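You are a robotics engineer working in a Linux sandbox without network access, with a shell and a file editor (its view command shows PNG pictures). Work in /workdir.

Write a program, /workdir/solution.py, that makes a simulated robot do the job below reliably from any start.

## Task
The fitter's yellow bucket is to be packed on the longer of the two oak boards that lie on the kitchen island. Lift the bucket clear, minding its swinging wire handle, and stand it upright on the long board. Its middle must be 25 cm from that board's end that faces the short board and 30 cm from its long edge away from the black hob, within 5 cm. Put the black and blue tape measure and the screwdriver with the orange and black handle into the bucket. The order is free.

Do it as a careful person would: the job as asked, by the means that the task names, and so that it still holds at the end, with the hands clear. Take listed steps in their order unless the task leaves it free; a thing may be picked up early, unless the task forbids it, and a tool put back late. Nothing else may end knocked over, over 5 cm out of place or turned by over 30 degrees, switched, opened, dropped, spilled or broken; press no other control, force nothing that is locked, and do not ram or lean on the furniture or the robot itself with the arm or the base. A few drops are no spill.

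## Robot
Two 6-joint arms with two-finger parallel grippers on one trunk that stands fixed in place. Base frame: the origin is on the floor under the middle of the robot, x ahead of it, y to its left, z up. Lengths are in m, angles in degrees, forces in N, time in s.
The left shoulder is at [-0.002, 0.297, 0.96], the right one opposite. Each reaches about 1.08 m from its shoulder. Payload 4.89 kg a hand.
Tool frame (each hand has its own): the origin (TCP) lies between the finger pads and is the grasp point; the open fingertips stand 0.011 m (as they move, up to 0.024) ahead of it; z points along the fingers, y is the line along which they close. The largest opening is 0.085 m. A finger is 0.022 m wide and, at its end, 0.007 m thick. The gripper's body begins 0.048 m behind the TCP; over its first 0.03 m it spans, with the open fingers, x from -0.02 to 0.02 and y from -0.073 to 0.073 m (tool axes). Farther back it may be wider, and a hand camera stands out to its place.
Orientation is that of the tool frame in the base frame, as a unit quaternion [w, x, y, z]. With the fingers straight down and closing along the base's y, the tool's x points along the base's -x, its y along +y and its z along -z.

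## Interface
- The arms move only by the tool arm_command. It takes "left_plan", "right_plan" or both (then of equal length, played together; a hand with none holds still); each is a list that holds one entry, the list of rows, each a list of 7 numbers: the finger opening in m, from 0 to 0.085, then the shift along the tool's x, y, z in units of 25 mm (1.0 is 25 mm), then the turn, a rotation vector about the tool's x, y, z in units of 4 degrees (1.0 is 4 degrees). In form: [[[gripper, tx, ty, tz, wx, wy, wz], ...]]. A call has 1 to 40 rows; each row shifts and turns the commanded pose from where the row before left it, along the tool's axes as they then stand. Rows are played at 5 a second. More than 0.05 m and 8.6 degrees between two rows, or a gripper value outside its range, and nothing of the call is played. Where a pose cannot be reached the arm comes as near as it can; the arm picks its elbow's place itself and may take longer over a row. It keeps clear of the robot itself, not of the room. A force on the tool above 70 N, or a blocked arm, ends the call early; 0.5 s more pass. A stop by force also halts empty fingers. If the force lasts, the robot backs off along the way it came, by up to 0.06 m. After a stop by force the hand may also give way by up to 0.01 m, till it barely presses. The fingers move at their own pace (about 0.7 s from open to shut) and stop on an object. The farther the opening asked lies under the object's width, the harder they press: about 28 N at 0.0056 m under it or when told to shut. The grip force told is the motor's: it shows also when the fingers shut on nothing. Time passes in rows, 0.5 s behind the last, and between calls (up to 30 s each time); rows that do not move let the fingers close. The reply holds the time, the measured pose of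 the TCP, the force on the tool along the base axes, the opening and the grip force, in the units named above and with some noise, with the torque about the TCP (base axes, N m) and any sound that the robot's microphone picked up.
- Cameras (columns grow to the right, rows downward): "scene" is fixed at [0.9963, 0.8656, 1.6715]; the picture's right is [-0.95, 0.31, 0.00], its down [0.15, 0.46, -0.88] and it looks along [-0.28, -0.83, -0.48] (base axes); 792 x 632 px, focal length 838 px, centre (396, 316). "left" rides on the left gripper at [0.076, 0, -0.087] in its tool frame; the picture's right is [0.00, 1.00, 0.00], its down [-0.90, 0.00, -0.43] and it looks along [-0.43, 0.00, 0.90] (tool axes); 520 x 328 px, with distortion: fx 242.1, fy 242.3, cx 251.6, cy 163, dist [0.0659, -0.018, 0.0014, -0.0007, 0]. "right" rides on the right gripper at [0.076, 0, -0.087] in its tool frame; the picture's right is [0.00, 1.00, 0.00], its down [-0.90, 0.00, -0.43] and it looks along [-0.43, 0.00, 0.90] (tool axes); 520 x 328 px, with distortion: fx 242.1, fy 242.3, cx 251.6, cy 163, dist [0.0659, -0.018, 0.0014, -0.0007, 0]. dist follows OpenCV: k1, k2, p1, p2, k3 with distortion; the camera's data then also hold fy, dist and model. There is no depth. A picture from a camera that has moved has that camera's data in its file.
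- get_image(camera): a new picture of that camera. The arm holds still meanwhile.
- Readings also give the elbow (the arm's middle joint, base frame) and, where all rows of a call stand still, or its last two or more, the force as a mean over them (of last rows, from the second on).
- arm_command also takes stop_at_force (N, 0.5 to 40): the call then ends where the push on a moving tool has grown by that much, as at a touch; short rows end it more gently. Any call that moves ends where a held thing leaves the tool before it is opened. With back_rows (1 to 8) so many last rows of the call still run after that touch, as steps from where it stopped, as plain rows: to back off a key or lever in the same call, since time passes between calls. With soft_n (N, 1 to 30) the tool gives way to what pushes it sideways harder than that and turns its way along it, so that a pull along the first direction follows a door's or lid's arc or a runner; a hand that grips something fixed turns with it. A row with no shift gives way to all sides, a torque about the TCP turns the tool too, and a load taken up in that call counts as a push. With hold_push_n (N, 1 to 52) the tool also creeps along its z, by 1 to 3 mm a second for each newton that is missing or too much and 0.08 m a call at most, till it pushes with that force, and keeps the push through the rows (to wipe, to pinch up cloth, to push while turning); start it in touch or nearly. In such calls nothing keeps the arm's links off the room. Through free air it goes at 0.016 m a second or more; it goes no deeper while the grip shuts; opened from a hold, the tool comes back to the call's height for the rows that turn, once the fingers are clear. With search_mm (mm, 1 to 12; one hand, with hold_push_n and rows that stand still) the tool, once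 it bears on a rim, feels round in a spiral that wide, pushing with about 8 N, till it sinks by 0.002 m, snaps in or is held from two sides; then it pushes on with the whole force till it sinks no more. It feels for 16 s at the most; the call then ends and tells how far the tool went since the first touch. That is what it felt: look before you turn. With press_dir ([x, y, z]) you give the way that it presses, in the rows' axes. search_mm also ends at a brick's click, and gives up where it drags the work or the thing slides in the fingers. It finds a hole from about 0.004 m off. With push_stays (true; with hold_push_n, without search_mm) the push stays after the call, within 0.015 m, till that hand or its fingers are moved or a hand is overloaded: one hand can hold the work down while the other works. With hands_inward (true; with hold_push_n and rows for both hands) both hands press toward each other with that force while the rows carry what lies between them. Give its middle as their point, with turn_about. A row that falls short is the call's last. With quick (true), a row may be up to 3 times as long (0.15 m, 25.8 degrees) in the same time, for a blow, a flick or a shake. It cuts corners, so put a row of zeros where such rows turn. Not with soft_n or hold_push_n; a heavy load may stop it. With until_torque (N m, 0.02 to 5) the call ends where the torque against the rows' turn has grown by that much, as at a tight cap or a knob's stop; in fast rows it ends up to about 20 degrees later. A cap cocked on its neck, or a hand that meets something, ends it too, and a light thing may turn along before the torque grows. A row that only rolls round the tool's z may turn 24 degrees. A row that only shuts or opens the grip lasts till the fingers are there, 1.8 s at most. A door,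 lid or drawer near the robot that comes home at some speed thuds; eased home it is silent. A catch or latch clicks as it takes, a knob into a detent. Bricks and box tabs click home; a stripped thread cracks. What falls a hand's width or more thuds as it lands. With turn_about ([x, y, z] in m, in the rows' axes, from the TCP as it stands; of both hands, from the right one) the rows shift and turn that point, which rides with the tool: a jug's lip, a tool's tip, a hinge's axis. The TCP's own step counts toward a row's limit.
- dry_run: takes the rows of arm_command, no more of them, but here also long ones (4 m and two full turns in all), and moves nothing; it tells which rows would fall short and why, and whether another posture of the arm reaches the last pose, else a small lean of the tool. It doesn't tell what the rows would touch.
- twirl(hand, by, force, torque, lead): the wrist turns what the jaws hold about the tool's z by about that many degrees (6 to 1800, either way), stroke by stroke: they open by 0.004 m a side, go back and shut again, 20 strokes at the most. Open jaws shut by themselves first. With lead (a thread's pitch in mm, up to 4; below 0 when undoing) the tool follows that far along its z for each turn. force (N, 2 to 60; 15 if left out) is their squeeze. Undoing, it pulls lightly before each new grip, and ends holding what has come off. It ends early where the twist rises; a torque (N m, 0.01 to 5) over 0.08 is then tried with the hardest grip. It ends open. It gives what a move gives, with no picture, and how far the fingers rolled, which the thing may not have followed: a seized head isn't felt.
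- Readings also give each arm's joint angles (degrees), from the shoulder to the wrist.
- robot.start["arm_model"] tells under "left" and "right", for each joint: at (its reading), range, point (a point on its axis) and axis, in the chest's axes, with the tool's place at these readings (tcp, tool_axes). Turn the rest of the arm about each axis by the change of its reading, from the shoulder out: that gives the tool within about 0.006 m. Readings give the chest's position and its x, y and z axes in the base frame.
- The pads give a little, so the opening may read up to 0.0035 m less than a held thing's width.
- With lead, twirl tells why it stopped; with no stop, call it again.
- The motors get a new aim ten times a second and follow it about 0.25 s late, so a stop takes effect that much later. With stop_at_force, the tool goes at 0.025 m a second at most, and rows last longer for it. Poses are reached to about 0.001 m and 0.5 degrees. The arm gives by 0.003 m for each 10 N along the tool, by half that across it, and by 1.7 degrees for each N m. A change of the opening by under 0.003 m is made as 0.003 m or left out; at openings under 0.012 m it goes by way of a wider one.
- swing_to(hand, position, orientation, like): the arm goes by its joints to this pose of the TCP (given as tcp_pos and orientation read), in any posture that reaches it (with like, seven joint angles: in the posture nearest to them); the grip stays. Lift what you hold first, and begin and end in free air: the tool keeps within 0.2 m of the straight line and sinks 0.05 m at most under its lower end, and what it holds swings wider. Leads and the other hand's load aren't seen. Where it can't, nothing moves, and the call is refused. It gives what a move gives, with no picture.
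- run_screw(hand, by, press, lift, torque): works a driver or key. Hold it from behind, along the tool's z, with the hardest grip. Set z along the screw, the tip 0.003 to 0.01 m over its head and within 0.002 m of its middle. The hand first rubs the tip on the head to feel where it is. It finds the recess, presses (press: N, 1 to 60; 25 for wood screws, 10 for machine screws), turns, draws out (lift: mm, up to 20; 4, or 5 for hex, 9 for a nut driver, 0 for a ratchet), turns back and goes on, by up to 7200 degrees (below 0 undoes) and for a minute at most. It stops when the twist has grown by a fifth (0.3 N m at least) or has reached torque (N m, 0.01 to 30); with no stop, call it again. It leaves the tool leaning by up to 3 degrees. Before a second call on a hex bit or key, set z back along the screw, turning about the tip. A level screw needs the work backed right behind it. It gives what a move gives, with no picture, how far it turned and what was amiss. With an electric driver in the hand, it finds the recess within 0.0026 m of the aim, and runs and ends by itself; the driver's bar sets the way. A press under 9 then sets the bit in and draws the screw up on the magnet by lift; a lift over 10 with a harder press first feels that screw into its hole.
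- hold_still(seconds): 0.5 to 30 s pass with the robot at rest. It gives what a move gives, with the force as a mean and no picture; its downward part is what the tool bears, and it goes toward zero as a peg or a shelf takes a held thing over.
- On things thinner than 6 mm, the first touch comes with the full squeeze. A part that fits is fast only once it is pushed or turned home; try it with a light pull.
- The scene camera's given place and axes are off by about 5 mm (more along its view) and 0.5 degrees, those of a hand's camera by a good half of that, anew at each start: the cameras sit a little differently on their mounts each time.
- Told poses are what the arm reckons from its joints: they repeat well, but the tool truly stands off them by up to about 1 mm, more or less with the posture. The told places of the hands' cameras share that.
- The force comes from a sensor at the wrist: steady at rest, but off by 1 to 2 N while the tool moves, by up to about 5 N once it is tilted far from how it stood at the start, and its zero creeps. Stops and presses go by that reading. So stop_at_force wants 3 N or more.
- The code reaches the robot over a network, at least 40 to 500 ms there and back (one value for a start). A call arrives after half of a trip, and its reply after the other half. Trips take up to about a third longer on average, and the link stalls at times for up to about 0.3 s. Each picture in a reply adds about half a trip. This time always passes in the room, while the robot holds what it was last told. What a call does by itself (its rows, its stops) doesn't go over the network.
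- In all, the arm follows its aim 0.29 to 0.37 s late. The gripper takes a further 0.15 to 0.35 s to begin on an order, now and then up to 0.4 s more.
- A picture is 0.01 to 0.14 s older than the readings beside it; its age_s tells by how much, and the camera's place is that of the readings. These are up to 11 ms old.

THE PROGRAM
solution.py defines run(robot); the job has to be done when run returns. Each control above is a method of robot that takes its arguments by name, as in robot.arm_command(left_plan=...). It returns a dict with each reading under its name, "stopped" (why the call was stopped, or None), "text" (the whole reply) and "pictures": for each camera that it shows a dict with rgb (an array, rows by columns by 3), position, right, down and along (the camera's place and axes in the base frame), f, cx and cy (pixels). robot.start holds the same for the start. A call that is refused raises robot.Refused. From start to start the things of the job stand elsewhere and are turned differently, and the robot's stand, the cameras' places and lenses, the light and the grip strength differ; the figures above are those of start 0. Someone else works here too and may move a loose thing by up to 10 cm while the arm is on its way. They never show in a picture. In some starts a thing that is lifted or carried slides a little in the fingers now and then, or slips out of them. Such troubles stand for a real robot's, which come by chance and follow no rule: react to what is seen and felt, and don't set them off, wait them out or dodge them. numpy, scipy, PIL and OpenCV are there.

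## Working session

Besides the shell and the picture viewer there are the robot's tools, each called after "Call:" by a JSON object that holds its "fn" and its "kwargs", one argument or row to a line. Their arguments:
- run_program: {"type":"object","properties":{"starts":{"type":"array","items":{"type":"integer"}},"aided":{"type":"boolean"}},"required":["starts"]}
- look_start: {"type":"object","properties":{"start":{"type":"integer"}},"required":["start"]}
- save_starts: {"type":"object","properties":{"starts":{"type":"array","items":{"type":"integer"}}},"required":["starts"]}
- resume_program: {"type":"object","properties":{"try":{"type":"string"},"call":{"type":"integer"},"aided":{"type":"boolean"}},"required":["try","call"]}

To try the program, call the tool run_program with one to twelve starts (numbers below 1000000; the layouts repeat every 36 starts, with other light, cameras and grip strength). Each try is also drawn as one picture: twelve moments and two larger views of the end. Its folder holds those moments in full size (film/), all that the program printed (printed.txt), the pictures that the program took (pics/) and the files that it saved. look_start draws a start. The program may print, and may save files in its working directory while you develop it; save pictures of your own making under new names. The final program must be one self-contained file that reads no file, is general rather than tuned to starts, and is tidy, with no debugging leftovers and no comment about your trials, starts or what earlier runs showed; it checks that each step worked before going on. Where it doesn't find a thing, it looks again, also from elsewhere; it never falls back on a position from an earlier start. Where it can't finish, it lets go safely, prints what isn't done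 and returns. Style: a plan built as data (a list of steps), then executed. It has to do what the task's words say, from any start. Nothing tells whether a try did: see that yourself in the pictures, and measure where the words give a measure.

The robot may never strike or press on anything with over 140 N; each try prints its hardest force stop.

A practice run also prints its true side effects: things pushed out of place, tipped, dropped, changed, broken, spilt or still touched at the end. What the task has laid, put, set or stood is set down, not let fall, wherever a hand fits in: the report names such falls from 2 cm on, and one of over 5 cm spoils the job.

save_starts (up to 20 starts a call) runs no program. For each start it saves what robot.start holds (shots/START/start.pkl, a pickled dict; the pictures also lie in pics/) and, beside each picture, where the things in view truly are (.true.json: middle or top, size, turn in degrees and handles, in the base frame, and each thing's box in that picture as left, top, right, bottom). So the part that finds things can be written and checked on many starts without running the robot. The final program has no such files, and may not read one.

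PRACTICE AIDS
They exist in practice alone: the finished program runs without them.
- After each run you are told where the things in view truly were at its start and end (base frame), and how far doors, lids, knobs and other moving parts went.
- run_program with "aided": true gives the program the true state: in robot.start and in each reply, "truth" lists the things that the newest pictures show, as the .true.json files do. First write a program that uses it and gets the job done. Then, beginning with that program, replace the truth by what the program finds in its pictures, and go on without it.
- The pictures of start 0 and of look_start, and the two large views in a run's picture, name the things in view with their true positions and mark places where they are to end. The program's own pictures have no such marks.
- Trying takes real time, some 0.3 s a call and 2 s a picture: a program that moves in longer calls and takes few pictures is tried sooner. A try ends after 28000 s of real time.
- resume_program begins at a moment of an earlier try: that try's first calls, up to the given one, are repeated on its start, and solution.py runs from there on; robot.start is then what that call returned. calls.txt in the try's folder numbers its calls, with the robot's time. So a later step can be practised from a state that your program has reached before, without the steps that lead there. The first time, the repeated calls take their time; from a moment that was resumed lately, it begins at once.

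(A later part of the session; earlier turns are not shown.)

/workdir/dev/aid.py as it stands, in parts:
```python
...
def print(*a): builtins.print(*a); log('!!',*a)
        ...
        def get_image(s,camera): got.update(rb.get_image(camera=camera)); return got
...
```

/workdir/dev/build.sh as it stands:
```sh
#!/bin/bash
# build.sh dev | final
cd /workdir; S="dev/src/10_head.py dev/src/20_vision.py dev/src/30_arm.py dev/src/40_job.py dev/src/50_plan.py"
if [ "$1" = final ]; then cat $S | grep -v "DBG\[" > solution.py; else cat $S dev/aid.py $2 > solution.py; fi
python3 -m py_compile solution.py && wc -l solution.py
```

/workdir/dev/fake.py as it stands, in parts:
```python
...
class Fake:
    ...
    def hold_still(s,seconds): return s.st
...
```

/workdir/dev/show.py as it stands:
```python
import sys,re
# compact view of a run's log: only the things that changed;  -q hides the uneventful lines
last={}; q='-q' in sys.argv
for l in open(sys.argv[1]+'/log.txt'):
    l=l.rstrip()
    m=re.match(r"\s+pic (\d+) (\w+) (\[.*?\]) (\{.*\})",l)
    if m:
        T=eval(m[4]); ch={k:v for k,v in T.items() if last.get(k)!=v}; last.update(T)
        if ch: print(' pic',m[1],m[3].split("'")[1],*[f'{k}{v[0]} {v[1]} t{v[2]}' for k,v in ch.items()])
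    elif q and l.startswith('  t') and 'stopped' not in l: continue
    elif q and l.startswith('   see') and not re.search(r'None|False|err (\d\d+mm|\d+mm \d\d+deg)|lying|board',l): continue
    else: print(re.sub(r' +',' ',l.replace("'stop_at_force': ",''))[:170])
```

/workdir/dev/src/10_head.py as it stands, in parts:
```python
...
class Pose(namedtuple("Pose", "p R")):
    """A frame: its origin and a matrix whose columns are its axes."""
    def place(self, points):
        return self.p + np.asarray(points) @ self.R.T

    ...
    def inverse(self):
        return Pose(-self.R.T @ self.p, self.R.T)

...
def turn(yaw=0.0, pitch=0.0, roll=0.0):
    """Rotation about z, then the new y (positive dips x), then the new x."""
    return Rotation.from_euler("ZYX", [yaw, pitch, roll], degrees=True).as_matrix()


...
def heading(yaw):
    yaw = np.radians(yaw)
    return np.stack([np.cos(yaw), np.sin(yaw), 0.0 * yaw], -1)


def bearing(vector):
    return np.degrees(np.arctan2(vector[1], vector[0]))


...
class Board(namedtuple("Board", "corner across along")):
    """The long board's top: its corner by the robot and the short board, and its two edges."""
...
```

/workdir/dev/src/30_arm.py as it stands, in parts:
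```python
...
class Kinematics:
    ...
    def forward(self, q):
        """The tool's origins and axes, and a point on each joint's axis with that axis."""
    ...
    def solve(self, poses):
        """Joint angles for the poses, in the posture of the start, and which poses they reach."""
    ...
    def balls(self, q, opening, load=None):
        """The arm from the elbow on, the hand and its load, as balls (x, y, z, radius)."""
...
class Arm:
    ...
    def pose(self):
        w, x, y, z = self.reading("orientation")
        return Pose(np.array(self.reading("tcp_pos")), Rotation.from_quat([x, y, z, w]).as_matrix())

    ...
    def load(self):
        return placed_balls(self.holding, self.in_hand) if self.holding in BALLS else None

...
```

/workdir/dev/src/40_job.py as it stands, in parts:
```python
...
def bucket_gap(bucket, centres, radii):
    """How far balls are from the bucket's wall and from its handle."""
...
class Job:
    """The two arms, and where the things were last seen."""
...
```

Call:
{"fn": "run_program", "kwargs": {
  "starts": [0,2,3,4,5,6],
  "aided": true
}}

```text
start 0: the program ran to its end; ended at 330 s after 106 calls; force stops 0; side effects: none; picture: runs/012_start0/film.png
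truly, at the start (base frame, m): bucket middle [0.8, 0.24, 1.036], turned 0.0 degrees; long oak board top [0.85, -0.566, 0.904], turned -90.0 degrees; tape measure middle [0.757, -0.282, 0.937], turned -43.0 degrees; cross screwdriver middle [0.621, -0.429, 0.919], turned 171.0 degrees
truly, at the end (base frame, m): bucket middle [0.813, -0.282, 1.036], turned 21.0 degrees; long oak board top [0.85, -0.566, 0.904], turned -90.0 degrees
truly, parts that move: right island door turns from 0 (shut) to 100 (open) degrees: 0 at the start, 0 to 0 on the way, 0 at the end; bucket handle turns from 93 (shut) to -93 (open) degrees: 93 at the start, 93 to 93 on the way, 93 at the end
The packed bucket stands at its place.

start 2: the program ran to its end; ended at 967 s after 367 calls; force stops 0; side effects: none; picture: runs/012_start2/film.png
truly, at the start (base frame, m): bucket middle [0.8, 0.34, 1.036], turned 0.0 degrees; long oak board top [0.85, -0.466, 0.904], turned -90.0 degrees; tape measure middle [0.74, 0.02, 0.937], turned 96.0 degrees; cross screwdriver middle [0.626, -0.375, 0.919], turned 43.0 degrees
truly, at the end (base frame, m): bucket middle [0.66, -0.177, 1.036], turned 38.0 degrees; long oak board top [0.85, -0.466, 0.904], turned -90.0 degrees; tape measure middle [0.674, -0.658, 0.92], turned 158.0 degrees
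truly, parts that move: right island door turns from 0 (shut) to 100 (open) degrees: 0 at the start, 0 to 0 on the way, 0 at the end; bucket handle turns from 93 (shut) to -93 (open) degrees: 93 at the start, 93 to 93 on the way, 93 at the end
Could not lay the tape measure aside: the tape measure has slipped out of the right hand.
Could not put the tape measure into the bucket: the tape measure has slipped out of the right hand.
Could not put the tape measure into the bucket: the tape measure has slipped out of the right hand.
Could not put the tape measure into the bucket: the tape measure has slipped out of the right hand.
Could not put the tape measure into the bucket: the tape measure has slipped out of the right hand.
Could not put the tape measure into the bucket: the hand finds no way into the bucket with the tape measure.
Could not put the tape measure into the bucket: the hand finds no way into the bucket with the tape measure.
Could not put the tape measure into the bucket: the hand finds no way into the bucket with the tape measure.
Could not put the tape measure into the bucket: the hand finds no way into the bucket with the tape measure.
Could not put the tape measure into the bucket: the tape measure has slipped out of the right hand.
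Could not put the tape measure into the bucket: the hand finds no way into the bucket with the tape measure.
Could not put the tape measure into the bucket: the hand finds no way into the bucket with the tape measure.
Could not put the tape measure into the bucket: the hand finds no way into the bucket with the tape measure.
Could not put the tape measure into the bucket: the hand finds no way into the bucket with the tape measure.
Could not put the tape measure into the bucket: the tape measure has slipped out of the right hand.
Could not put the tape measure into the bucket: the hand finds no way into the bucket with the tape measure.
Could not put the tape measure into the bucket: the hand finds no way into the bucket with the tape measure.
Could not put the tape measure into the bucket: the tape measure has slipped out of the right hand.
Not done: the tape measure is not in the bucket; the bucket does not stand at its place on the long board.

start 3: the program ran to its end; ended at 297 s after 109 calls; force stops 0; side effects: none; picture: runs/012_start3/film.png
truly, at the start (base frame, m): bucket middle [0.8, 0.34, 1.036], turned 0.0 degrees; long oak board top [0.85, -0.466, 0.904], turned -90.0 degrees; tape measure middle [0.763, -0.119, 0.937], turned 16.0 degrees; cross screwdriver middle [0.623, -0.188, 0.919], turned -94.0 degrees
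truly, at the end (base frame, m): bucket middle [0.812, -0.191, 1.036], turned 20.0 degrees; long oak board top [0.85, -0.466, 0.904], turned -90.0 degrees
truly, parts that move: bucket handle turns from 93 (shut) to -93 (open) degrees: 93 at the start, 93 to 93 on the way, 93 at the end
Could not put the screwdriver into the bucket: the right hand cannot reach that far.
The packed bucket stands at its place.

start 4: the program ran to its end; ended at 314 s after 106 calls; force stops 0; side effects: none; picture: runs/012_start4/film.png
truly, at the start (base frame, m): bucket middle [0.85, 0.29, 1.036], turned 0.0 degrees; long oak board top [0.9, -0.516, 0.904], turned -90.0 degrees; tape measure middle [0.615, -0.035, 0.937], turned -127.0 degrees; cross screwdriver middle [0.721, -0.382, 0.919], turned 132.0 degrees
truly, at the end (base frame, m): bucket middle [0.866, -0.231, 1.036], turned 25.0 degrees; long oak board top [0.9, -0.516, 0.904], turned -90.0 degrees
truly, parts that move: bucket handle turns from 93 (shut) to -93 (open) degrees: 93 at the start, 93 to 93 on the way, 93 at the end; middle island door turns from 0 (shut) to 100 (open) degrees: 0 at the start, 0 to 0 on the way, 0 at the end
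The packed bucket stands at its place.

start 5: the program ran to its end; ended at 294 s after 107 calls; force stops 0; side effects: none; picture: runs/012_start5/film.png
truly, at the start (base frame, m): bucket middle [0.8, 0.24, 1.036], turned 0.0 degrees; long oak board top [0.85, -0.566, 0.904], turned -90.0 degrees; tape measure middle [0.564, -0.146, 0.937], turned -109.0 degrees; cross screwdriver middle [0.7, -0.426, 0.919], turned 13.0 degrees
truly, at the end (base frame, m): bucket middle [0.809, -0.289, 1.036], turned 14.0 degrees; long oak board top [0.85, -0.566, 0.904], turned -90.0 degrees
truly, parts that move: right island door turns from 0 (shut) to 100 (open) degrees: 0 at the start, 0 to 0 on the way, 0 at the end; bucket handle turns from 93 (shut) to -93 (open) degrees: 93 at the start, 92.9 to 93 on the way, 93 at the end
The packed bucket stands at its place.

start 6: the program ran to its end; ended at 442 s after 160 calls; force stops 0; side effects: none; picture: runs/012_start6/film.png
truly, at the start (base frame, m): bucket middle [0.8, 0.24, 1.036], turned 0.0 degrees; long oak board top [0.85, -0.566, 0.904], turned -90.0 degrees; tape measure middle [0.786, -0.189, 0.937], turned -17.0 degrees; cross screwdriver middle [0.752, -0.446, 0.919], turned -13.0 degrees
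truly, at the end (base frame, m): bucket middle [0.816, -0.273, 1.036], turned 25.0 degrees; long oak board top [0.85, -0.566, 0.904], turned -90.0 degrees
truly, parts that move: right island door turns from 0 (shut) to 100 (open) degrees: 0 at the start, 0 to 0 on the way, 0 at the end; bucket handle turns from 93 (shut) to -93 (open) degrees: 93 at the start, 93 to 93 on the way, 93 at the end
Could not lay the tape measure aside: the tape measure has slipped out of the right hand.
Could not lay the tape measure aside: something lies where the tape measure was to be laid.
Could not free the hands: something lies where the tape measure was to be laid.
Could not free the hands: something lies where the tape measure was to be laid.
Could not free the hands: the tape measure has slipped out of the right hand.
Could not put the tape measure into the bucket: the tape measure has slipped out of the right hand.
The packed bucket stands at its place.
```

```bash
cd /workdir && python3 dev/show.py runs/012_start2 -q | cut -c1-200 | head -90
```

```text
== free the hands 0.0
== find the boards 0.0
 pic 0 locate_board bucket[0.8, 0.34, 1.036] 0.0 t0 tape m[0.74, 0.02, 0.937] 96.0 t1 cross [0.626, -0.375, 0.919] 43.0 t0
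 see board [0.512 0.064 0.91 ] 0.0 (np.float64(0.3578935647938077), np.float64(-0.02361926936052283)) (np.float64(0.18317679948704216), np.float64(0.1886103351910909)) [-
== feel the board's height 7.8
 t 21.9 right [0.6318, -0.6361, 0.9151] F [-0.5, 0.0, 1.7] w 0.0853 {4} stopped in row 16 (right hand): the force on the tool changed by as much as was asked; the command
 see board [0.514 0.07 0.9041] 0.0 (np.float64(0.3578935647938077), np.float64(-0.02361926936052283)) (np.float64(0.18254374947777408), np.float64(0.18397921323776245)) [
== find the bucket 24.4
== find the tools 31.4
 see 0 tape measure [0.754 0.024 0.92 ] -163 lying err 14mm 79deg [0.83 0.96 0.61 0.8 0.11]
== lay the tape measure aside 31.4
 t 56.9 right [0.7388, 0.0201, 1.0085] F [-0.3, -0.2, -0.6] w 0.0 {} stopped in row 5 (right hand): the held thing left the tool; the commanded pose is now the measured o
!! Could not lay the tape measure aside: the tape measure has slipped out of the right hand.
== free the hands 58.2
== find the bucket 58.2
 pic 6 view tape m[0.74, 0.021, 0.937] 93.0 t1
== find the tools 67.9
== lay the tape measure aside 83.8
 t 113.4 right [0.673, -0.6597, 0.9579] F [-0.1, 0.1, -1.9] w 0.0319 {4} stopped in row 12 (right hand): the force on the tool changed by as much as was asked; the comman
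 pic 11 lay_aside tape m[0.674, -0.66, 0.937] -21.0 t1
== lay the screwdriver aside 119.2
 t 142.1 right [0.6791, -0.4668, 0.9312] F [0.1, 0.2, 0.1] w 0.0319 {4} stopped in row 11 (right hand): the force on the tool changed by as much as was asked; the command
 pic 14 lay_aside cross [0.722, -0.47, 0.919] -7.0 t0
== lift the bucket to the long board's near corner 147.9
 pic 17 view bucket[0.666, -0.175, 1.036] 35.0 t0
== put the screwdriver into the bucket 199.4
 pic 20 lower_into_bucket cross [0.668, -0.174, 1.207] 13.0 t5
 pic 21 view bucket[0.66, -0.177, 1.036] 38.0 t0 cross [0.66, -0.178, 0.929] 17.0 t12
== put the tape measure into the bucket 250.1
 t 270.9 right [0.6306, -0.6412, 1.2203] F [-0.7, -0.1, 0.6] w 0.0 {} stopped in row 11 (right hand): the held thing left the tool; the commanded pose is now the measured
!! Could not put the tape measure into the bucket: the tape measure has slipped out of the right hand.
== free the hands 272.1
== find the bucket 272.1
 pic 24 view tape m[0.659, -0.656, 0.937] -19.0 t1
== find the tools 278.9
== put the tape measure into the bucket 288.4
 t 313.1 right [0.6482, -0.4825, 1.2651] F [-0.6, -0.3, 1.3] w 0.0 {} stopped in row 24 (right hand): the held thing left the tool; the commanded pose is now the measured
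!! Could not put the tape measure into the bucket: the tape measure has slipped out of the right hand.
== free the hands 314.4
== find the bucket 314.4
 pic 29 view tape m[0.643, -0.541, 0.937] 3.0 t1
== find the tools 321.4
== put the tape measure into the bucket 328.7
 t 348.4 right [0.6492, -0.539, 1.2281] F [-0.8, -0.9, 1.3] w 0.0 {} stopped in row 11 (right hand): the held thing left the tool; the commanded pose is now the measured 
!! Could not put the tape measure into the bucket: the tape measure has slipped out of the right hand.
== free the hands 349.7
== find the bucket 349.7
 pic 34 view tape m[0.668, -0.555, 0.937] 24.0 t1
== find the tools 355.7
== put the tape measure into the bucket 363.8
 t 382.9 right [0.6736, -0.5503, 1.1981] F [-0.7, -1.4, -0.1] w 0.0 {} stopped in row 10 (right hand): the held thing left the tool; the commanded pose is now the measure
!! Could not put the tape measure into the bucket: the tape measure has slipped out of the right hand.
== free the hands 384.3
== find the bucket 384.3
 pic 39 view tape m[0.639, -0.477, 0.92] 14.0 t90
== find the tools 390.6
 see 40 tape measure [ 0.64 -0.477 0.92 ] -166 lying err 1mm 0deg [1. 1. 1. 0.88 0.44]
== put the tape measure into the bucket 398.9
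 see 42 tape measure [ 0.638 -0.479 0.92 ] -167 lying err 3mm 1deg [1.03 0.95 1. 0.86 0.3 ]
 see 43 tape measure [ 0.634 -0.477 0.92 ] -152 lying err 5mm 14deg [0.81 0.78 0.68 0.83 0.33]
!! Could not put the tape measure into the bucket: the hand finds no way into the bucket with the tape measure.
== free the hands 421.8
 t 434.8 right [0.6688, -0.6578, 0.928] F [0.7, 0.3, -3.1] w 0.0673 {4} stopped in row 12 (right hand): the force on the tool changed by as much as was asked; the command
== find the bucket 440.2
 pic 44 view tape m[0.67, -0.658, 0.92] 160.0 t90
== find the tools 445.5
 see 45 tape measure [ 0.671 -0.658 0.92 ] -21 lying err 1mm 1deg [1.08 1. 1. 0.92 0.43]
== put the tape measure into the bucket 455.4
 see 47 tape measure [ 0.671 -0.657 0.92 ] -20 lying err 2mm 0deg [1.08 1. 1. 0.93 0.43]
 see 48 tape measure [ 0.67 -0.656 0.92 ] -20 lying err 2mm 0deg [0.88 0.99 0.56 0.95 0.35]
!! Could not put the tape measure into the bucket: the hand finds no way into the bucket with the tape measure.
== free the hands 473.4
 t 480.5 right [0.6766, -0.6613, 0.9277] F [-0.2, -0.3, -0.7] w 0.0673 {4} stopped in row 12 (right hand): the force on the tool changed by as much as was asked; the comm
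== find the bucket 486.0
 pic 49 view tape m[0.674, -0.66, 0.92] 158.0 t90
== find the tools 491.5
 see 50 tape measure [ 0.675 -0.66 0.92 ] -23 lying err 1mm 1deg [1.08 1. 1. 0.94 0.43]
== put the tape measure into the bucket 501.4
 see 52 tape measure [ 0.675 -0.659 0.92 ] -22 lying err 2mm 0deg [1.08 1. 1. 0.93 0.44]
 see 53 tape measure [ 0.674 -0.658 0.92 ] -23 lying err 2mm 1deg [0.89 1. 0.56 0.95 0.34]
!! Could not put the tape measure into the bucket: the hand finds no way into the bucket with the tape measure.
== free the hands 519.3
 t 526.1 right [0.677, -0.661, 0.9283] F [-1.1, -0.3, -0.7] w 0.0673 {4} stopped in row 11 (right hand): the force on the tool changed by as much as was asked; the comman
== find the bucket 531.6
 pic 54 view tape m[0.675, -0.66, 0.92] 158.0 t90
== find the tools 537.0
 see 55 tape measure [ 0.675 -0.66 0.92 ] -22 lying err 1mm 0deg [1.08 1. 1. 0.92 0.43]
== put the tape measure into the bucket 547.0
 see 57 tape measure [ 0.676 -0.659 0.92 ] -22 lying err 1mm 0deg [1.08 1. 1. 0.92 0.44]
 see 58 tape measure [ 0.677 -0.658 0.92 ] -22 lying err 2mm 0deg [0.86 0.98 0.54 0.95 0.36]
```

```bash
cd /workdir && python3 dev/show.py runs/012_start6 -q | cut -c1-200 | head -60; echo ------; python3 dev/show.py runs/012_start3 -q | cut -c1-200
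```

```text
== free the hands 0.0
== find the boards 0.0
 pic 0 locate_board bucket[0.8, 0.24, 1.036] 0.0 t0 tape m[0.786, -0.189, 0.937] -17.0 t1 cross [0.752, -0.446, 0.919] -13.0 t0
 see board [ 0.5083 -0.0308 0.898 ] 0.5 (np.float64(0.33166526187223955), np.float64(0.0030545594140626467)) (np.float64(0.2333390750987007), np.float64(0.258307409624681
== feel the board's height 8.8
 t 23.1 right [0.6334, -0.7296, 0.9151] F [0.2, 0.0, 1.1] w 0.0853 {4} stopped in row 11 (right hand): the force on the tool changed by as much as was asked; the commande
 see board [ 0.5063 -0.0348 0.9041] 0.5 (np.float64(0.33166526187223955), np.float64(0.0030545594140626467)) (np.float64(0.23366893421519885), np.float64(0.25933624159359
== find the bucket 25.8
== find the tools 33.6
 see 0 screwdriver None None None
== lay the tape measure aside 33.6
 t 54.9 right [0.7839, -0.1872, 1.0082] F [0.0, 0.2, -0.3] w 0.0 {} stopped in row 5 (right hand): the held thing left the tool; the commanded pose is now the measured on
!! Could not lay the tape measure aside: the tape measure has slipped out of the right hand.
== free the hands 56.2
== find the bucket 56.2
 pic 5 view tape m[0.785, -0.187, 0.937] -17.0 t1
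== find the tools 65.7
== lay the tape measure aside 80.3
 t 107.4 right [0.6716, -0.7627, 0.9807] F [-0.2, -0.2, -2.4] w 0.0319 {5} stopped in row 6 (right hand): the force on the tool changed by as much as was asked; the comma
!! Could not lay the tape measure aside: something lies where the tape measure was to be laid.
== free the hands 111.0
 t 115.2 right [0.6724, -0.7635, 0.9805] F [0.4, -0.2, -2.1] w 0.0319 {5} stopped in row 6 (right hand): the force on the tool changed by as much as was asked; the comman
!! Could not free the hands: something lies where the tape measure was to be laid.
== free the hands 118.8
 t 122.9 right [0.6723, -0.763, 0.9806] F [-0.3, 0.4, -2.0] w 0.0319 {5} stopped in row 6 (right hand): the force on the tool changed by as much as was asked; the command
!! Could not free the hands: something lies where the tape measure was to be laid.
== free the hands 126.5
 t 128.7 right [0.6723, -0.7632, 1.0079] F [0.4, -0.1, 0.6] w 0.0 {5} stopped in row 1 (right hand): the held thing left the tool; the commanded pose is now the measured 
!! Could not free the hands: the tape measure has slipped out of the right hand.
== free the hands 130.1
== find the bucket 130.1
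 pic 10 view tape m[0.673, -0.764, 0.937] -26.0 t1
== find the tools 138.1
== lay the screwdriver aside 151.9
 t 175.6 right [0.6791, -0.5634, 0.9304] F [0.4, 0.2, 0.5] w 0.0329 {4} stopped in row 12 (right hand): the force on the tool changed by as much as was asked; the command
 pic 15 lay_aside cross [0.722, -0.574, 0.919] -15.0 t0
== lift the bucket to the long board's near corner 181.9
 t 218.1 left [0.5349, -0.208, 1.1327] F [0.1, 0.2, -1.3] w 0.0161 {10} stopped in row 17 (left hand): the force on the tool changed by as much as was asked; the commande
 t 221.2 left [0.5357, -0.2084, 1.1321] F [-0.6, 0.8, -1.1] w 0.0161 {10} stopped in row 3 (left hand): the force on the tool changed by as much as was asked; the command
 pic 18 view bucket[0.66, -0.258, 1.036] 17.0 t0
== put the screwdriver into the bucket 237.1
 pic 21 lower_into_bucket cross [0.658, -0.263, 1.221] -3.0 t15
 pic 22 view bucket[0.658, -0.258, 1.036] 19.0 t0 cross [0.658, -0.256, 0.929] -1.0 t10
== put the tape measure into the bucket 292.7
 t 311.2 right [0.6772, -0.765, 1.0102] F [0.5, -0.2, -0.1] w 0.0 {} stopped in row 5 (right hand): the held thing left the tool; the commanded pose is now the measured o
!! Could not put the tape measure into the bucket: the tape measure has slipped out of the right hand.
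== free the hands 312.6
== find the bucket 312.6
 pic 25 view tape m[0.675, -0.764, 0.937] -30.0 t1
== find the tools 320.6
== put the tape measure into the bucket 331.5
 pic 30 lower_into_bucket tape m[0.684, -0.212, 1.224] 60.0 t6
 t 378.6 right [0.6816, -0.213, 0.9747] F [0.2, 0.2, -2.1] w 0.0319 {4} stopped in row 9 (right hand): the force on the tool changed by as much as was asked; the commande
 pic 31 view tape m[0.683, -0.212, 0.941] 60.0 t1
== lift the bucket to its place 392.1
 t 418.3 right [0.6897, -0.2289, 1.1312] F [-0.1, -1.8, -1.8] w 0.0143 {10} stopped in row 18 (right hand): the force on the tool changed by as much as was asked; the com
 t 421.5 right [0.6901, -0.2288, 1.1311] F [0.1, -1.4, -0.6] w 0.0143 {10} stopped in row 3 (right hand): the force on the tool changed by as much as was asked; the comma
 pic 34 view bucket[0.816, -0.273, 1.036] 25.0 t0 tape m[0.837, -0.224, 0.941] 66.0 t1 cross [0.816, -0.272, 0.929] 6.0 t8
== look the job over 433.8
== free the hands 436.8
------
== free the hands 0.0
== find the boards 0.0
 pic 0 locate_board bucket[0.8, 0.34, 1.036] 0.0 t0 tape m[0.763, -0.119, 0.937] 16.0 t1 cross [0.623, -0.188, 0.919] -94.0 t0
 see board [0.512 0.07 0.902] 0.0 (np.float64(0.34351540349865584), np.float64(0.029862762411458854)) (np.float64(0.2620623583462149), np.float64(0.24027017752329508)) [-
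== feel the board's height 7.2
 t 20.0 right [0.7321, -0.43, 0.9155] F [0.6, -0.6, 1.0] w 0.0853 {4} stopped in row 13 (right hand): the force on the tool changed by as much as was asked; the commanded
 see board [0.512 0.068 0.9045] 0.0 (np.float64(0.34351540349865584), np.float64(0.029862762411458854)) (np.float64(0.2609315148011886), np.float64(0.24337550004323324)) 
== find the bucket 22.3
== find the tools 29.7
== lay the tape measure aside 29.7
 t 60.0 right [0.671, -0.6621, 0.9589] F [0.4, -0.2, -1.9] w 0.032 {4} stopped in row 12 (right hand): the force on the tool changed by as much as was asked; the commande
 pic 5 lay_aside tape m[0.672, -0.663, 0.937] -21.0 t1
== lay the screwdriver aside 65.4
 t 89.3 right [0.6766, -0.4685, 0.931] F [0.0, -0.1, 0.6] w 0.0333 {4} stopped in row 11 (right hand): the force on the tool changed by as much as was asked; the commande
 pic 8 lay_aside cross [0.72, -0.471, 0.919] -4.0 t0
== lift the bucket to the long board's near corner 94.9
 pic 11 view bucket[0.668, -0.179, 1.036] 31.0 t0
== put the screwdriver into the bucket 143.9
 pic 14 lower_into_bucket cross [0.661, -0.184, 1.222] 16.0 t15
!! Could not put the screwdriver into the bucket: the right hand cannot reach that far.
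== free the hands 185.1
== find the bucket 185.1
 pic 15 view bucket[0.674, -0.18, 1.036] 28.0 t0 cross [0.674, -0.181, 0.93] 9.0 t5
== find the tools 191.7
== put the tape measure into the bucket 200.6
 pic 20 lower_into_bucket tape m[0.657, -0.135, 1.231] -45.0 t8
 t 244.4 right [0.668, -0.1388, 0.9764] F [0.8, -0.1, -0.4] w 0.0452 {} stopped in row 1 (right hand): the arm was blocked (forearm on something outside); the commanded p
 pic 21 view bucket[0.676, -0.179, 1.036] 28.0 t0 tape m[0.657, -0.131, 0.941] -46.0 t1 cross [0.675, -0.178, 0.929] 8.0 t10
== lift the bucket to its place 255.8
 see 22 bucket [ 0.668 -0.19 0.904] 30 -1 err 13mm 2deg
 pic 24 view bucket[0.812, -0.191, 1.036] 20.0 t0 tape m[0.804, -0.147, 0.941] -50.0 t1 cross [0.812, -0.189, 0.928] 1.0 t18
== look the job over 289.4
== free the hands 291.7
== draw the hands back 291.7
!! The packed bucket stands at its place.
```

```bash
cd /workdir && python3 dev/show.py runs/012_start3 | sed -n '/put the screwdriver/,$p' | cut -c1-200; ls runs/012_start3 runs/012_start3/film; python3 - <<'E'
import pickle,numpy as np
s=pickle.load(open('shots/0/start.pkl','rb'))
m=s['arm_model']['right']
for k in m: print(k,np.round(m[k],3).tolist())
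E
```

```text
== put the screwdriver into the bucket 143.9
 see 12 screwdriver [ 0.721 -0.472 0.92 ] -4 err 2mm 1deg [1.08 1. 1. 1.06 3.24 0.8 ]
 t 154.8 right [0.679, -0.4694, 0.932] F [0.1, -0.3, -0.6] w 0.0848 {5}
 see 13 screwdriver [ 0.722 -0.472 0.92 ] -4 err 3mm 1deg [0.96 1. 1. 1.31 2.92 0.12]
 t 157.2 right [0.679, -0.4692, 0.9321] F [-0.2, -0.3, -0.6] w 0.0333 {}
 pic 14 lower_into_bucket cross [0.661, -0.184, 1.222] 16.0 t15
 see 14 bucket [ 0.666 -0.181 0.904] 32 -1 err 2mm 1deg
 t 173.4 right [0.6298, -0.1906, 1.1102] F [-0.1, -1.3, -2.1] w 0.0328 {5}
 t 180.4 right [0.6284, -0.1914, 0.978] F [0.1, -1.3, -1.9] w 0.0328 {5}
 t 183.5 right [0.6297, -0.1908, 0.9597] F [-0.2, -1.2, -1.6] w 0.0328 {4}
 t 185.1 right [0.6298, -0.1906, 0.9622] F [-0.2, -1.1, -1.2] w 0.0455 {}
!! Could not put the screwdriver into the bucket: the right hand cannot reach that far.
== free the hands 185.1
== find the bucket 185.1
 t 191.7 right [0.539, -0.2331, 1.3851] F [0.7, 1.0, 0.4] w 0.0853 {}
 pic 15 view bucket[0.674, -0.18, 1.036] 28.0 t0 cross [0.674, -0.181, 0.93] 9.0 t5
 see 15 bucket [ 0.669 -0.184 0.904] 26 -1 err 6mm 2deg
== find the tools 191.7
 see 16 tape measure [ 0.67 -0.664 0.938] -22 err 2mm 1deg [1.08 1. 1. 1. 0.18]
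 see 17 bucket [ 0.67 -0.183 0.904] 30 -1 err 5mm 2deg
 see 17 screwdriver [ 0.674 -0.183 0.937] 9 err 2mm 0deg [1.08 1. 1. 1.12 2.71 0.23]
== put the tape measure into the bucket 200.6
 see 18 tape measure [ 0.672 -0.664 0.938] -21 err 1mm 0deg [1.08 1. 1. 1. 0.15]
 t 212.6 right [0.6775, -0.6663, 0.9608] F [0.5, -0.7, -0.4] w 0.0853 {5}
 see 19 tape measure [ 0.671 -0.664 0.938] -21 err 1mm 0deg [1.07 0.99 1. 1. 0.03]
 t 214.9 right [0.6775, -0.6662, 0.9609] F [0.0, -0.1, -0.1] w 0.032 {}
 pic 20 lower_into_bucket tape m[0.657, -0.135, 1.231] -45.0 t8
 see 20 bucket [ 0.671 -0.18 0.904] 28 -1 err 3mm 0deg
 t 233.7 right [0.6647, -0.1389, 1.1098] F [0.6, -0.7, -2.5] w 0.032 {5}
 t 240.1 right [0.6641, -0.1398, 0.9901] F [0.6, 0.0, -3.1] w 0.032 {5}
 t 243.2 right [0.6665, -0.1387, 0.9742] F [0.9, -0.3, -2.8] w 0.032 {4}
 t 244.4 right [0.668, -0.1388, 0.9764] F [0.8, -0.1, -0.4] w 0.0452 {} stopped in row 1 (right hand): the arm was blocked (forearm on something outside); the commanded p
 t 255.8 right [0.6693, -0.1813, 1.2342] F [-0.7, -0.6, -0.4] w 0.0853 {}
 pic 21 view bucket[0.676, -0.179, 1.036] 28.0 t0 tape m[0.657, -0.131, 0.941] -46.0 t1 cross [0.675, -0.178, 0.929] 8.0 t10
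 see 21 bucket [ 0.672 -0.182 0.904] 30 -1 err 5mm 2deg
 see 21 tape measure [ 0.657 -0.134 0.952] -51 err 3mm 5deg [1.08 1. 1. 0.93 0.06]
== lift the bucket to its place 255.8
 see 22 bucket [ 0.668 -0.19 0.904] 30 -1 err 13mm 2deg
 t 261.3 right [0.5341, -0.1573, 1.2012] F [0.2, 0.1, -0.2] w 0.0603 {}
 t 265.6 right [0.5416, -0.1633, 1.1275] F [0.1, 0.4, 0.5] w 0.0603 {6}
 t 267.5 right [0.5418, -0.1634, 1.128] F [1.0, -1.1, 2.9] w 0.0135 {}
 t 278.5 right [0.6837, -0.1592, 1.1279] F [0.9, 0.4, -1.9] w 0.014 {10}
 t 281.3 right [0.6832, -0.1594, 1.1277] F [0.7, -0.4, 0.3] w 0.0603 {}
 t 289.4 right [0.6788, -0.2243, 1.3907] F [0.5, 1.2, 1.1] w 0.0853 {}
 pic 24 view bucket[0.812, -0.191, 1.036] 20.0 t0 tape m[0.804, -0.147, 0.941] -50.0 t1 cross [0.812, -0.189, 0.928] 1.0 t18
 see 24 bucket [ 0.812 -0.194 0.904] 22 -1 err 3mm 2deg
== look the job over 289.4
 see 25 bucket [ 0.809 -0.194 0.904] 24 -1 err 4mm 4deg
 see 25 tape measure [ 0.8 -0.151 0.952] -49 err 6mm 1deg [1.07 0.99 1. 0.99 0.09]
 see 25 screwdriver [ 0.809 -0.192 0.937] 2 err 5mm 1deg [1.01 0.93 1. 1.18 2.74 0.33]
== free the hands 291.7
== draw the hands back 291.7
!! The packed bucket stands at its place.
runs/012_start3:
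calls.txt
film
film.png
log.txt
pics
printed.txt
solution.py
v000.pkl
v001.pkl
v002.pkl
v003.pkl
v004.pkl
v005.pkl
v006.pkl
v007.pkl
v008.pkl
v009.pkl
v010.pkl
v011.pkl
v012.pkl
v013.pkl
v014.pkl
v015.pkl
v016.pkl
v017.pkl
v018.pkl
v019.pkl
v020.pkl
v021.pkl
v022.pkl
v023.pkl
v024.pkl
v025.pkl

runs/012_start3/film:
00_0s.png
01_20s.png
02_39s.png
03_60s.png
04_76s.png
05_99s.png
06_123s.png
07_149s.png
08_180s.png
09_213s.png
10_254s.png
11_297s.png
at [16.06, -13.34, 0.0, 67.64, 54.42, 89.95, 16.14]
range [[-170.0, 170.0], [-95.0, 112.0], [0.0, 0.0], [2.0, 164.0], [-66.0, 273.0], [-170.0, 170.0], [-175.0, 175.0]]
point [[0.06, -0.42, 0.0], [0.022, -0.287, 0.0], [0.022, -0.287, 0.0], [-0.036, -0.44, 0.414], [0.27, -0.352, 0.642], [0.235, -0.23, 0.642], [0.331, -0.202, 0.542]]
axis [[0.0, 0.0, 1.0], [-0.277, 0.961, 0.0], [0.0, 0.0, 0.0], [-0.277, 0.961, 0.0], [0.277, -0.961, 0.0], [-0.961, -0.277, -0.002], [0.002, 0.001, -1.0]]Traceback (most recent call last):
  File "<stdin>", line 4, in <module>
    return _wrapfunc(a, 'round', decimals=decimals, out=out)
    return _wrapit(obj, method, *args, **kwds)
    result = getattr(arr, method)(*args, **kwds)
numpy._core._exceptions._UFuncOutputCastingError: Cannot cast ufunc 'multiply' output from dtype('float64') to dtype('bool') with casting rule 'same_kind'
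```

View /workdir/runs/012_start3/film.png

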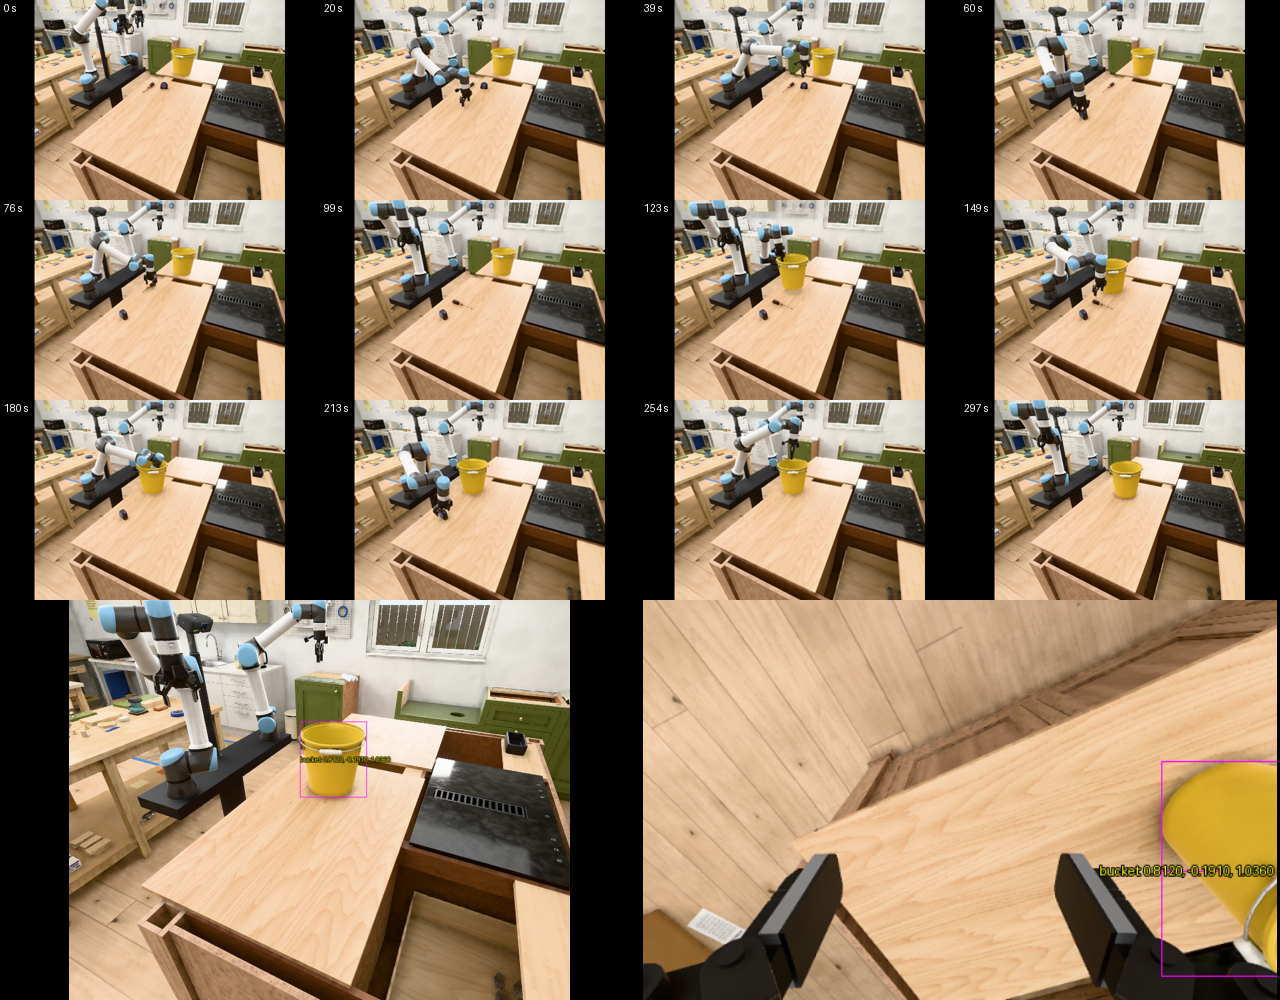

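```bash
cd /workdir && sed -n '60,100p' runs/012_start3/calls.txt | cut -c1-220; cat dev/fake.py | head -70
```

```text
60 154.9 s get_image
61 157.2 s arm_command
62 159.1 s arm_command
63 166.1 s arm_command
64 166.2 s get_image
65 173.4 s arm_command
66 180.4 s arm_command
67 183.5 s arm_command
68 185.1 s arm_command
69 190.0 s arm_command
70 191.7 s arm_command
71 191.8 s get_image
72 196.0 s arm_command
73 196.1 s get_image
74 200.6 s arm_command
75 200.7 s get_image
76 207.2 s arm_command
77 207.3 s get_image
78 212.6 s arm_command
79 212.7 s get_image
80 214.9 s arm_command
81 216.7 s arm_command
82 226.1 s arm_command
83 226.2 s get_image
84 233.7 s arm_command
85 240.1 s arm_command
86 243.2 s arm_command
87 244.4 s arm_command
88 249.3 s arm_command
89 254.1 s arm_command
90 255.8 s arm_command
91 255.9 s get_image
92 259.6 s arm_command
93 259.7 s get_image
94 261.3 s arm_command
95 265.6 s arm_command
96 265.7 s get_image
97 267.5 s arm_command
98 270.3 s arm_command
99 271.4 s hold_still
100 274.2 s arm_command
# crude offline stand-in for the robot, to catch programming errors in the planning code
import pickle,sys,json,numpy as np,os,time
from scipy.spatial.transform import Rotation as Rot
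class Fake:
    class Refused(Exception): pass
    def __init__(s,i):
        s.start=pickle.load(open(f'/workdir/shots/{i}/start.pkl','rb')); s.st={k:v for k,v in s.start.items() if k!='pictures'}
        s.T={}
        for c in ('scene','left','right'):
            for t in json.load(open(f'/workdir/shots/{i}/pics/000_{c}.true.json'))['things']: s.T[t['name']]=t
        s.obj={}
        for n,t in s.T.items():
            if 'centre' in t:
                y=t['yaw'] if 'handles' not in t else np.degrees(np.arctan2(*(np.array(t['centre'])-t['handles'][0])[1::-1]))
                s.obj[n]=[np.array(t['centre']),Rot.from_euler('z',y,degrees=True).as_matrix()]
        s.held={}; s.pose={h:[np.array(s.st[h+'_tcp_pos']),Rot.from_quat(np.roll(s.st[h+'_orientation'],-1)).as_matrix()] for h in('left','right')}
    def arm_command(s,left_plan=None,right_plan=None,**o):
        h='left' if left_plan else 'right'; rows=(left_plan or right_plan)[0]; p,R=s.pose[h]
        assert 1<=len(rows)<=40
        for r in rows:
            assert np.linalg.norm(r[1:4])<=2 and np.linalg.norm(r[4:])<=2.15,r
            p=p+R@np.array(r[1:4])*0.025; R=R@Rot.from_rotvec(np.array(r[4:])*4,degrees=True).as_matrix()
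        s.pose[h]=[p,R]; g=rows[-1][0]
        if g<0.01 and h not in s.held:
            n=min(s.obj,key=lambda n:np.linalg.norm(s.obj[n][0]-p)+(0 if (n=='bucket')==(p[2]>1.1) else 9))
            if n=='bucket' or np.linalg.norm(s.obj[n][0]-p)<0.06: s.held[h]=(n,R.T@(s.obj[n][0]-p),R.T@s.obj[n][1])
        if g>0.02: s.held.pop(h,None)
        if h in s.held:
            n,a,B=s.held[h]; s.obj[n]=[p+R@a,R@B]; g=0.014 if n=='bucket' else 0.031
        s.st=dict(s.st); s.st.update({h+'_tcp_pos':np.round(p,4).tolist(),h+'_orientation':np.roll(Rot.from_matrix(R).as_quat(),1).tolist(),h+'_opening':g,h+'_contact_force':[0,0,-5 if h in s.held else 0],'t':round(s.st['t']+0.2*len(rows)+0.7,1)})
        return s.st
    def hold_still(s,seconds): return s.st
    def get_image(s,camera):
        T=[s.T['long oak board']]
        for n,(p,R) in s.obj.items():
            T.append(dict(s.T[n],centre=np.round(p,3).tolist(),yaw=round(float(np.degrees(np.arctan2(R[1,0],R[0,0])))),handles=[(p-0.057*R[:,0]).tolist()]))
        return dict(pictures={camera:None},truth=T)
if __name__=='__main__':
    os.makedirs('/tmp/f',exist_ok=True); os.chdir('/tmp/f'); sys.path.insert(0,'/workdir'); import solution,io,contextlib,traceback
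    for i in sys.argv[1:]:
        r=Fake(i); b=io.StringIO(); t=time.time()
        try:
            with contextlib.redirect_stdout(b): solution.run(r)
            print(i,'ok',r.st['t'],round(time.time()-t,1))
        except Exception: print(i,[l for l in b.getvalue().split("\n") if l.startswith("==")][-1:],traceback.format_exc().strip().split("\n")[-1]); open(f"/tmp/f/err{i}.txt","w").write(traceback.format_exc())
        open(f'/tmp/f/log{i}.txt','w').write(b.getvalue())
```

```bash
cd /workdir && cat > dev/x_gap.py <<'E'

def run(robot):
    s=robot.hold_still(seconds=0.5); st=dict(pickle.load(open('/workdir/shots/3/start.pkl','rb'))) if 0 else None
    r=robot.get_image(camera='scene')
    builtins.print({k:v for k,v in s.items() if k.startswith('right')}, [t for t in r['truth'] if t['name']=='bucket'], list(robot.start.keys()))
    pickle.dump(dict(s=s,r=r),open('st.pkl','wb'))
    builtins.print(robot.start['text'][:1500])
E
dev/build.sh dev dev/x_gap.py
```

```text
1411 solution.py
```

Call:
{"fn": "resume_program", "kwargs": {
  "try": "012_start3",
  "call": 86,
  "aided": true
}}

```text
start 3: the program ran to its end; ended at 244 s after 2 calls; force stops 0; side effects: bench tape measure is still touched; site bucket is still touched; bench tape measure does not stay where it was left; site bucket does not stay where it was left; picture: runs/013_start3/film.png
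truly, at the start (base frame, m): bucket middle [0.8, 0.34, 1.036], turned 0.0 degrees; long oak board top [0.85, -0.466, 0.904], turned -90.0 degrees; tape measure middle [0.763, -0.119, 0.937], turned 16.0 degrees; cross screwdriver middle [0.623, -0.188, 0.919], turned -94.0 degrees
truly, at the end (base frame, m): bucket middle [0.676, -0.18, 1.038], turned 26.0 degrees; long oak board top [0.85, -0.466, 0.904], turned -90.0 degrees; tape measure middle [0.66, -0.132, 0.952], turned -45.0 degrees; cross screwdriver middle [0.676, -0.177, 0.93], turned 7.0 degrees; bucket handle middle [0.735, -0.301, 1.142], turned to 93.0 degrees (shut 93.0, open -93.0); long oak shelf board middle [0.862, -0.466, 0.895], turned -90.0 degrees
truly, parts that move: bucket handle turns from 93 (shut) to -93 (open) degrees: 93 at the start, 93 to 93 on the way, 93 at the end; middle island door turns from 0 (shut) to 100 (open) degrees: 0 at the start, 0 to 0 on the way, 0 at the end
{'right_tcp_pos': [0.6661, -0.1385, 0.9743], 'right_orientation': [-0.179, 0.376, 0.906, 0.079], 'right_contact_force': [1.1, -0.5, -2.0], 'right_mean force': [0.63, -0.56, -2.48], 'right_moment': [0.05, 0.12, 0.05], 'right_opening': 0.032, 'right_finger_force': 43.3, 'right_joint angles': [6.7, 30.7, 0.0, 74.7, 91.3, 72.1, 49.6], 'right_elbow': [0.275, -0.3879, 1.325]} [{'name': 'bucket', 'centre': [0.676, -0.181, 1.038], 'size': [0.28, 0.276, 0.265], 'yaw': 26.0, 'tilt': 1, 'foot_top_z': [0.902, 1.174]}] ['stopped', 'text', 't', 'left_tcp_pos', 'left_orientation', 'left_contact_force', 'left_moment', 'left_opening', 'left_finger_force', 'left_joint angles', 'left_elbow', 'right_tcp_pos', 'right_orientation', 'right_contact_force', 'right_moment', 'right_opening', 'right_finger_force', 'right_joint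 angles', 'right_elbow', "right joints allow a turn about the tool's z of", 'the right forearm leant on something, up to 41 N', 'chest position', 'chest axes', 'hardest press of base, trunk or arm so far', 'truth', 'pictures', 'arm_model']
t: 243.2
left_tcp_pos: [0.4334, 0.4863, 1.3498]
left_orientation: [-0.002, -0.087, 0.996, -0.001]
left_contact_force: [0.1, 0.1, 0.4]
left_moment: [-0.03, 0.01, -0.03]
left_opening: 0.0603
left_finger_force: 0.1
left_joint angles: [-30.7, -9.8, 0.0, 66.8, 56.8, 90.0, -20.6]
left_elbow: [0.0019, 0.3771, 1.3789]
right_tcp_pos: [0.6664, -0.1387, 0.9743]
right_orientation: [-0.179, 0.376, 0.906, 0.079]
right_contact_force: [0.9, -0.3, -2.8]
right_moment: [0.04, 0.09, 0.05]
right_opening: 0.032
right_finger_force: 43.9
right_joint angles: [6.7, 30.7, 0.0, 74.7, 91.2, 72.1, 49.6]
right_elbow: [0.275, -0.3879, 1.325]
right joints allow a turn about the tool's z of: [120.0, -220.0]
the right forearm leant on something, up to 41 N
chest position: [-0.0005, 0.0004, 0.9598]
chest axes: [[1.0, 0.0, 0.0007], [0.0, 1.0, -0.0002], [-0.0007, 0.0002, 1.0]]
hardest press of base, trunk or arm so far: 43 N
```

```bash
cd /workdir && cat > dev/j.py <<'E'
import sys,pickle,glob,time
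DBG={}
for f in ('10_head','20_vision','30_arm','40_job','50_plan'): exec(open(f'/workdir/dev/src/{f}.py').read())
class Stub:
    def __init__(s,i=3): s.start=pickle.load(open(f'/workdir/shots/{i}/start.pkl','rb'))
def make(i=3,corner=(0.515,0.065)):
    job=Job(Stub(i)); job.board=Board(np.array([*corner,0.904]),heading(0.),heading(-90.)); job.handle_side=-1; job.board_felt=True
    return job
def put(arm,pose,opening):
    st=dict(arm.link.state); st[arm.side+'_tcp_pos']=pose.p.tolist(); st[arm.side+'_orientation']=np.roll(Rotation.from_matrix(pose.R).as_quat(),1).tolist(); st[arm.side+'_opening']=opening; arm.link.state=st
E
cat > dev/t.py <<'E'
exec(open('/workdir/dev/j.py').read())
job=make(); arm=job.right
s=pickle.load(open('runs/013_start3/st.pkl','rb'))['s']; arm.link.state=s
q,ok=arm.model.solve([arm.pose]); print(np.degrees(q).round(1),s['right_joint angles'])
for b in ([0.676,-0.181,0.904],[0.671,-0.18,0.904]):
    B=Pose(np.array(b),turn(26.))
    c,r=arm.model.balls(q,0.032); g=bucket_gap(B,c,r)[0]
    for i in np.argsort(g)[:5]:
        l=B.inverse().place(c[0,i]); print(i,g[i].round(4),c[0,i].round(3),'r',np.hypot(*l[:2]).round(3),'ang',round(bearing(l)),'z',l[2].round(3))
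p,R,pts,ax=arm.model.forward(q); print(pts[0].round(3))
E
python3 dev/t.py; ls runs/013_start3/film runs/013_start3/pics
```

```text
[[ 6.8 30.5 74.8 91.4 72.1 49.6]] [6.7, 30.7, 0.0, 74.7, 91.3, 72.1, 49.6]
42 0.0109 [ 0.639 -0.113  1.095] r 0.078 ang 92 z 0.191
23 0.0136 [ 0.644 -0.301  1.222] r 0.124 ang -131 z 0.318
22 0.0142 [ 0.646 -0.322  1.222] r 0.144 ang -128 z 0.318
24 0.0191 [ 0.641 -0.28   1.222] r 0.105 ang -135 z 0.318
21 0.0211 [ 0.649 -0.343  1.222] r 0.164 ang -126 z 0.318
23 0.0136 [ 0.644 -0.301  1.222] r 0.124 ang -129 z 0.318
42 0.014 [ 0.639 -0.113  1.095] r 0.075 ang 89 z 0.191
22 0.0142 [ 0.646 -0.322  1.222] r 0.144 ang -126 z 0.318
24 0.0194 [ 0.641 -0.28   1.222] r 0.104 ang -133 z 0.318
49 0.0202 [ 0.721 -0.12   1.036] r 0.078 ang 24 z 0.132
[[ 0.06  -0.42   0.96 ]
 [ 0.044 -0.283  0.96 ]
 [ 0.273 -0.388  1.326]
 [ 0.649 -0.343  1.222]
 [ 0.634 -0.217  1.222]
 [ 0.704 -0.178  1.105]]
runs/013_start3/film:
00_0s.png
01_20s.png
02_39s.png
03_55s.png
04_70s.png
05_90s.png
06_115s.png
07_140s.png
08_166s.png
09_190s.png
10_226s.png
11_244s.png

runs/013_start3/pics:
118_scene.json
118_scene.png
```

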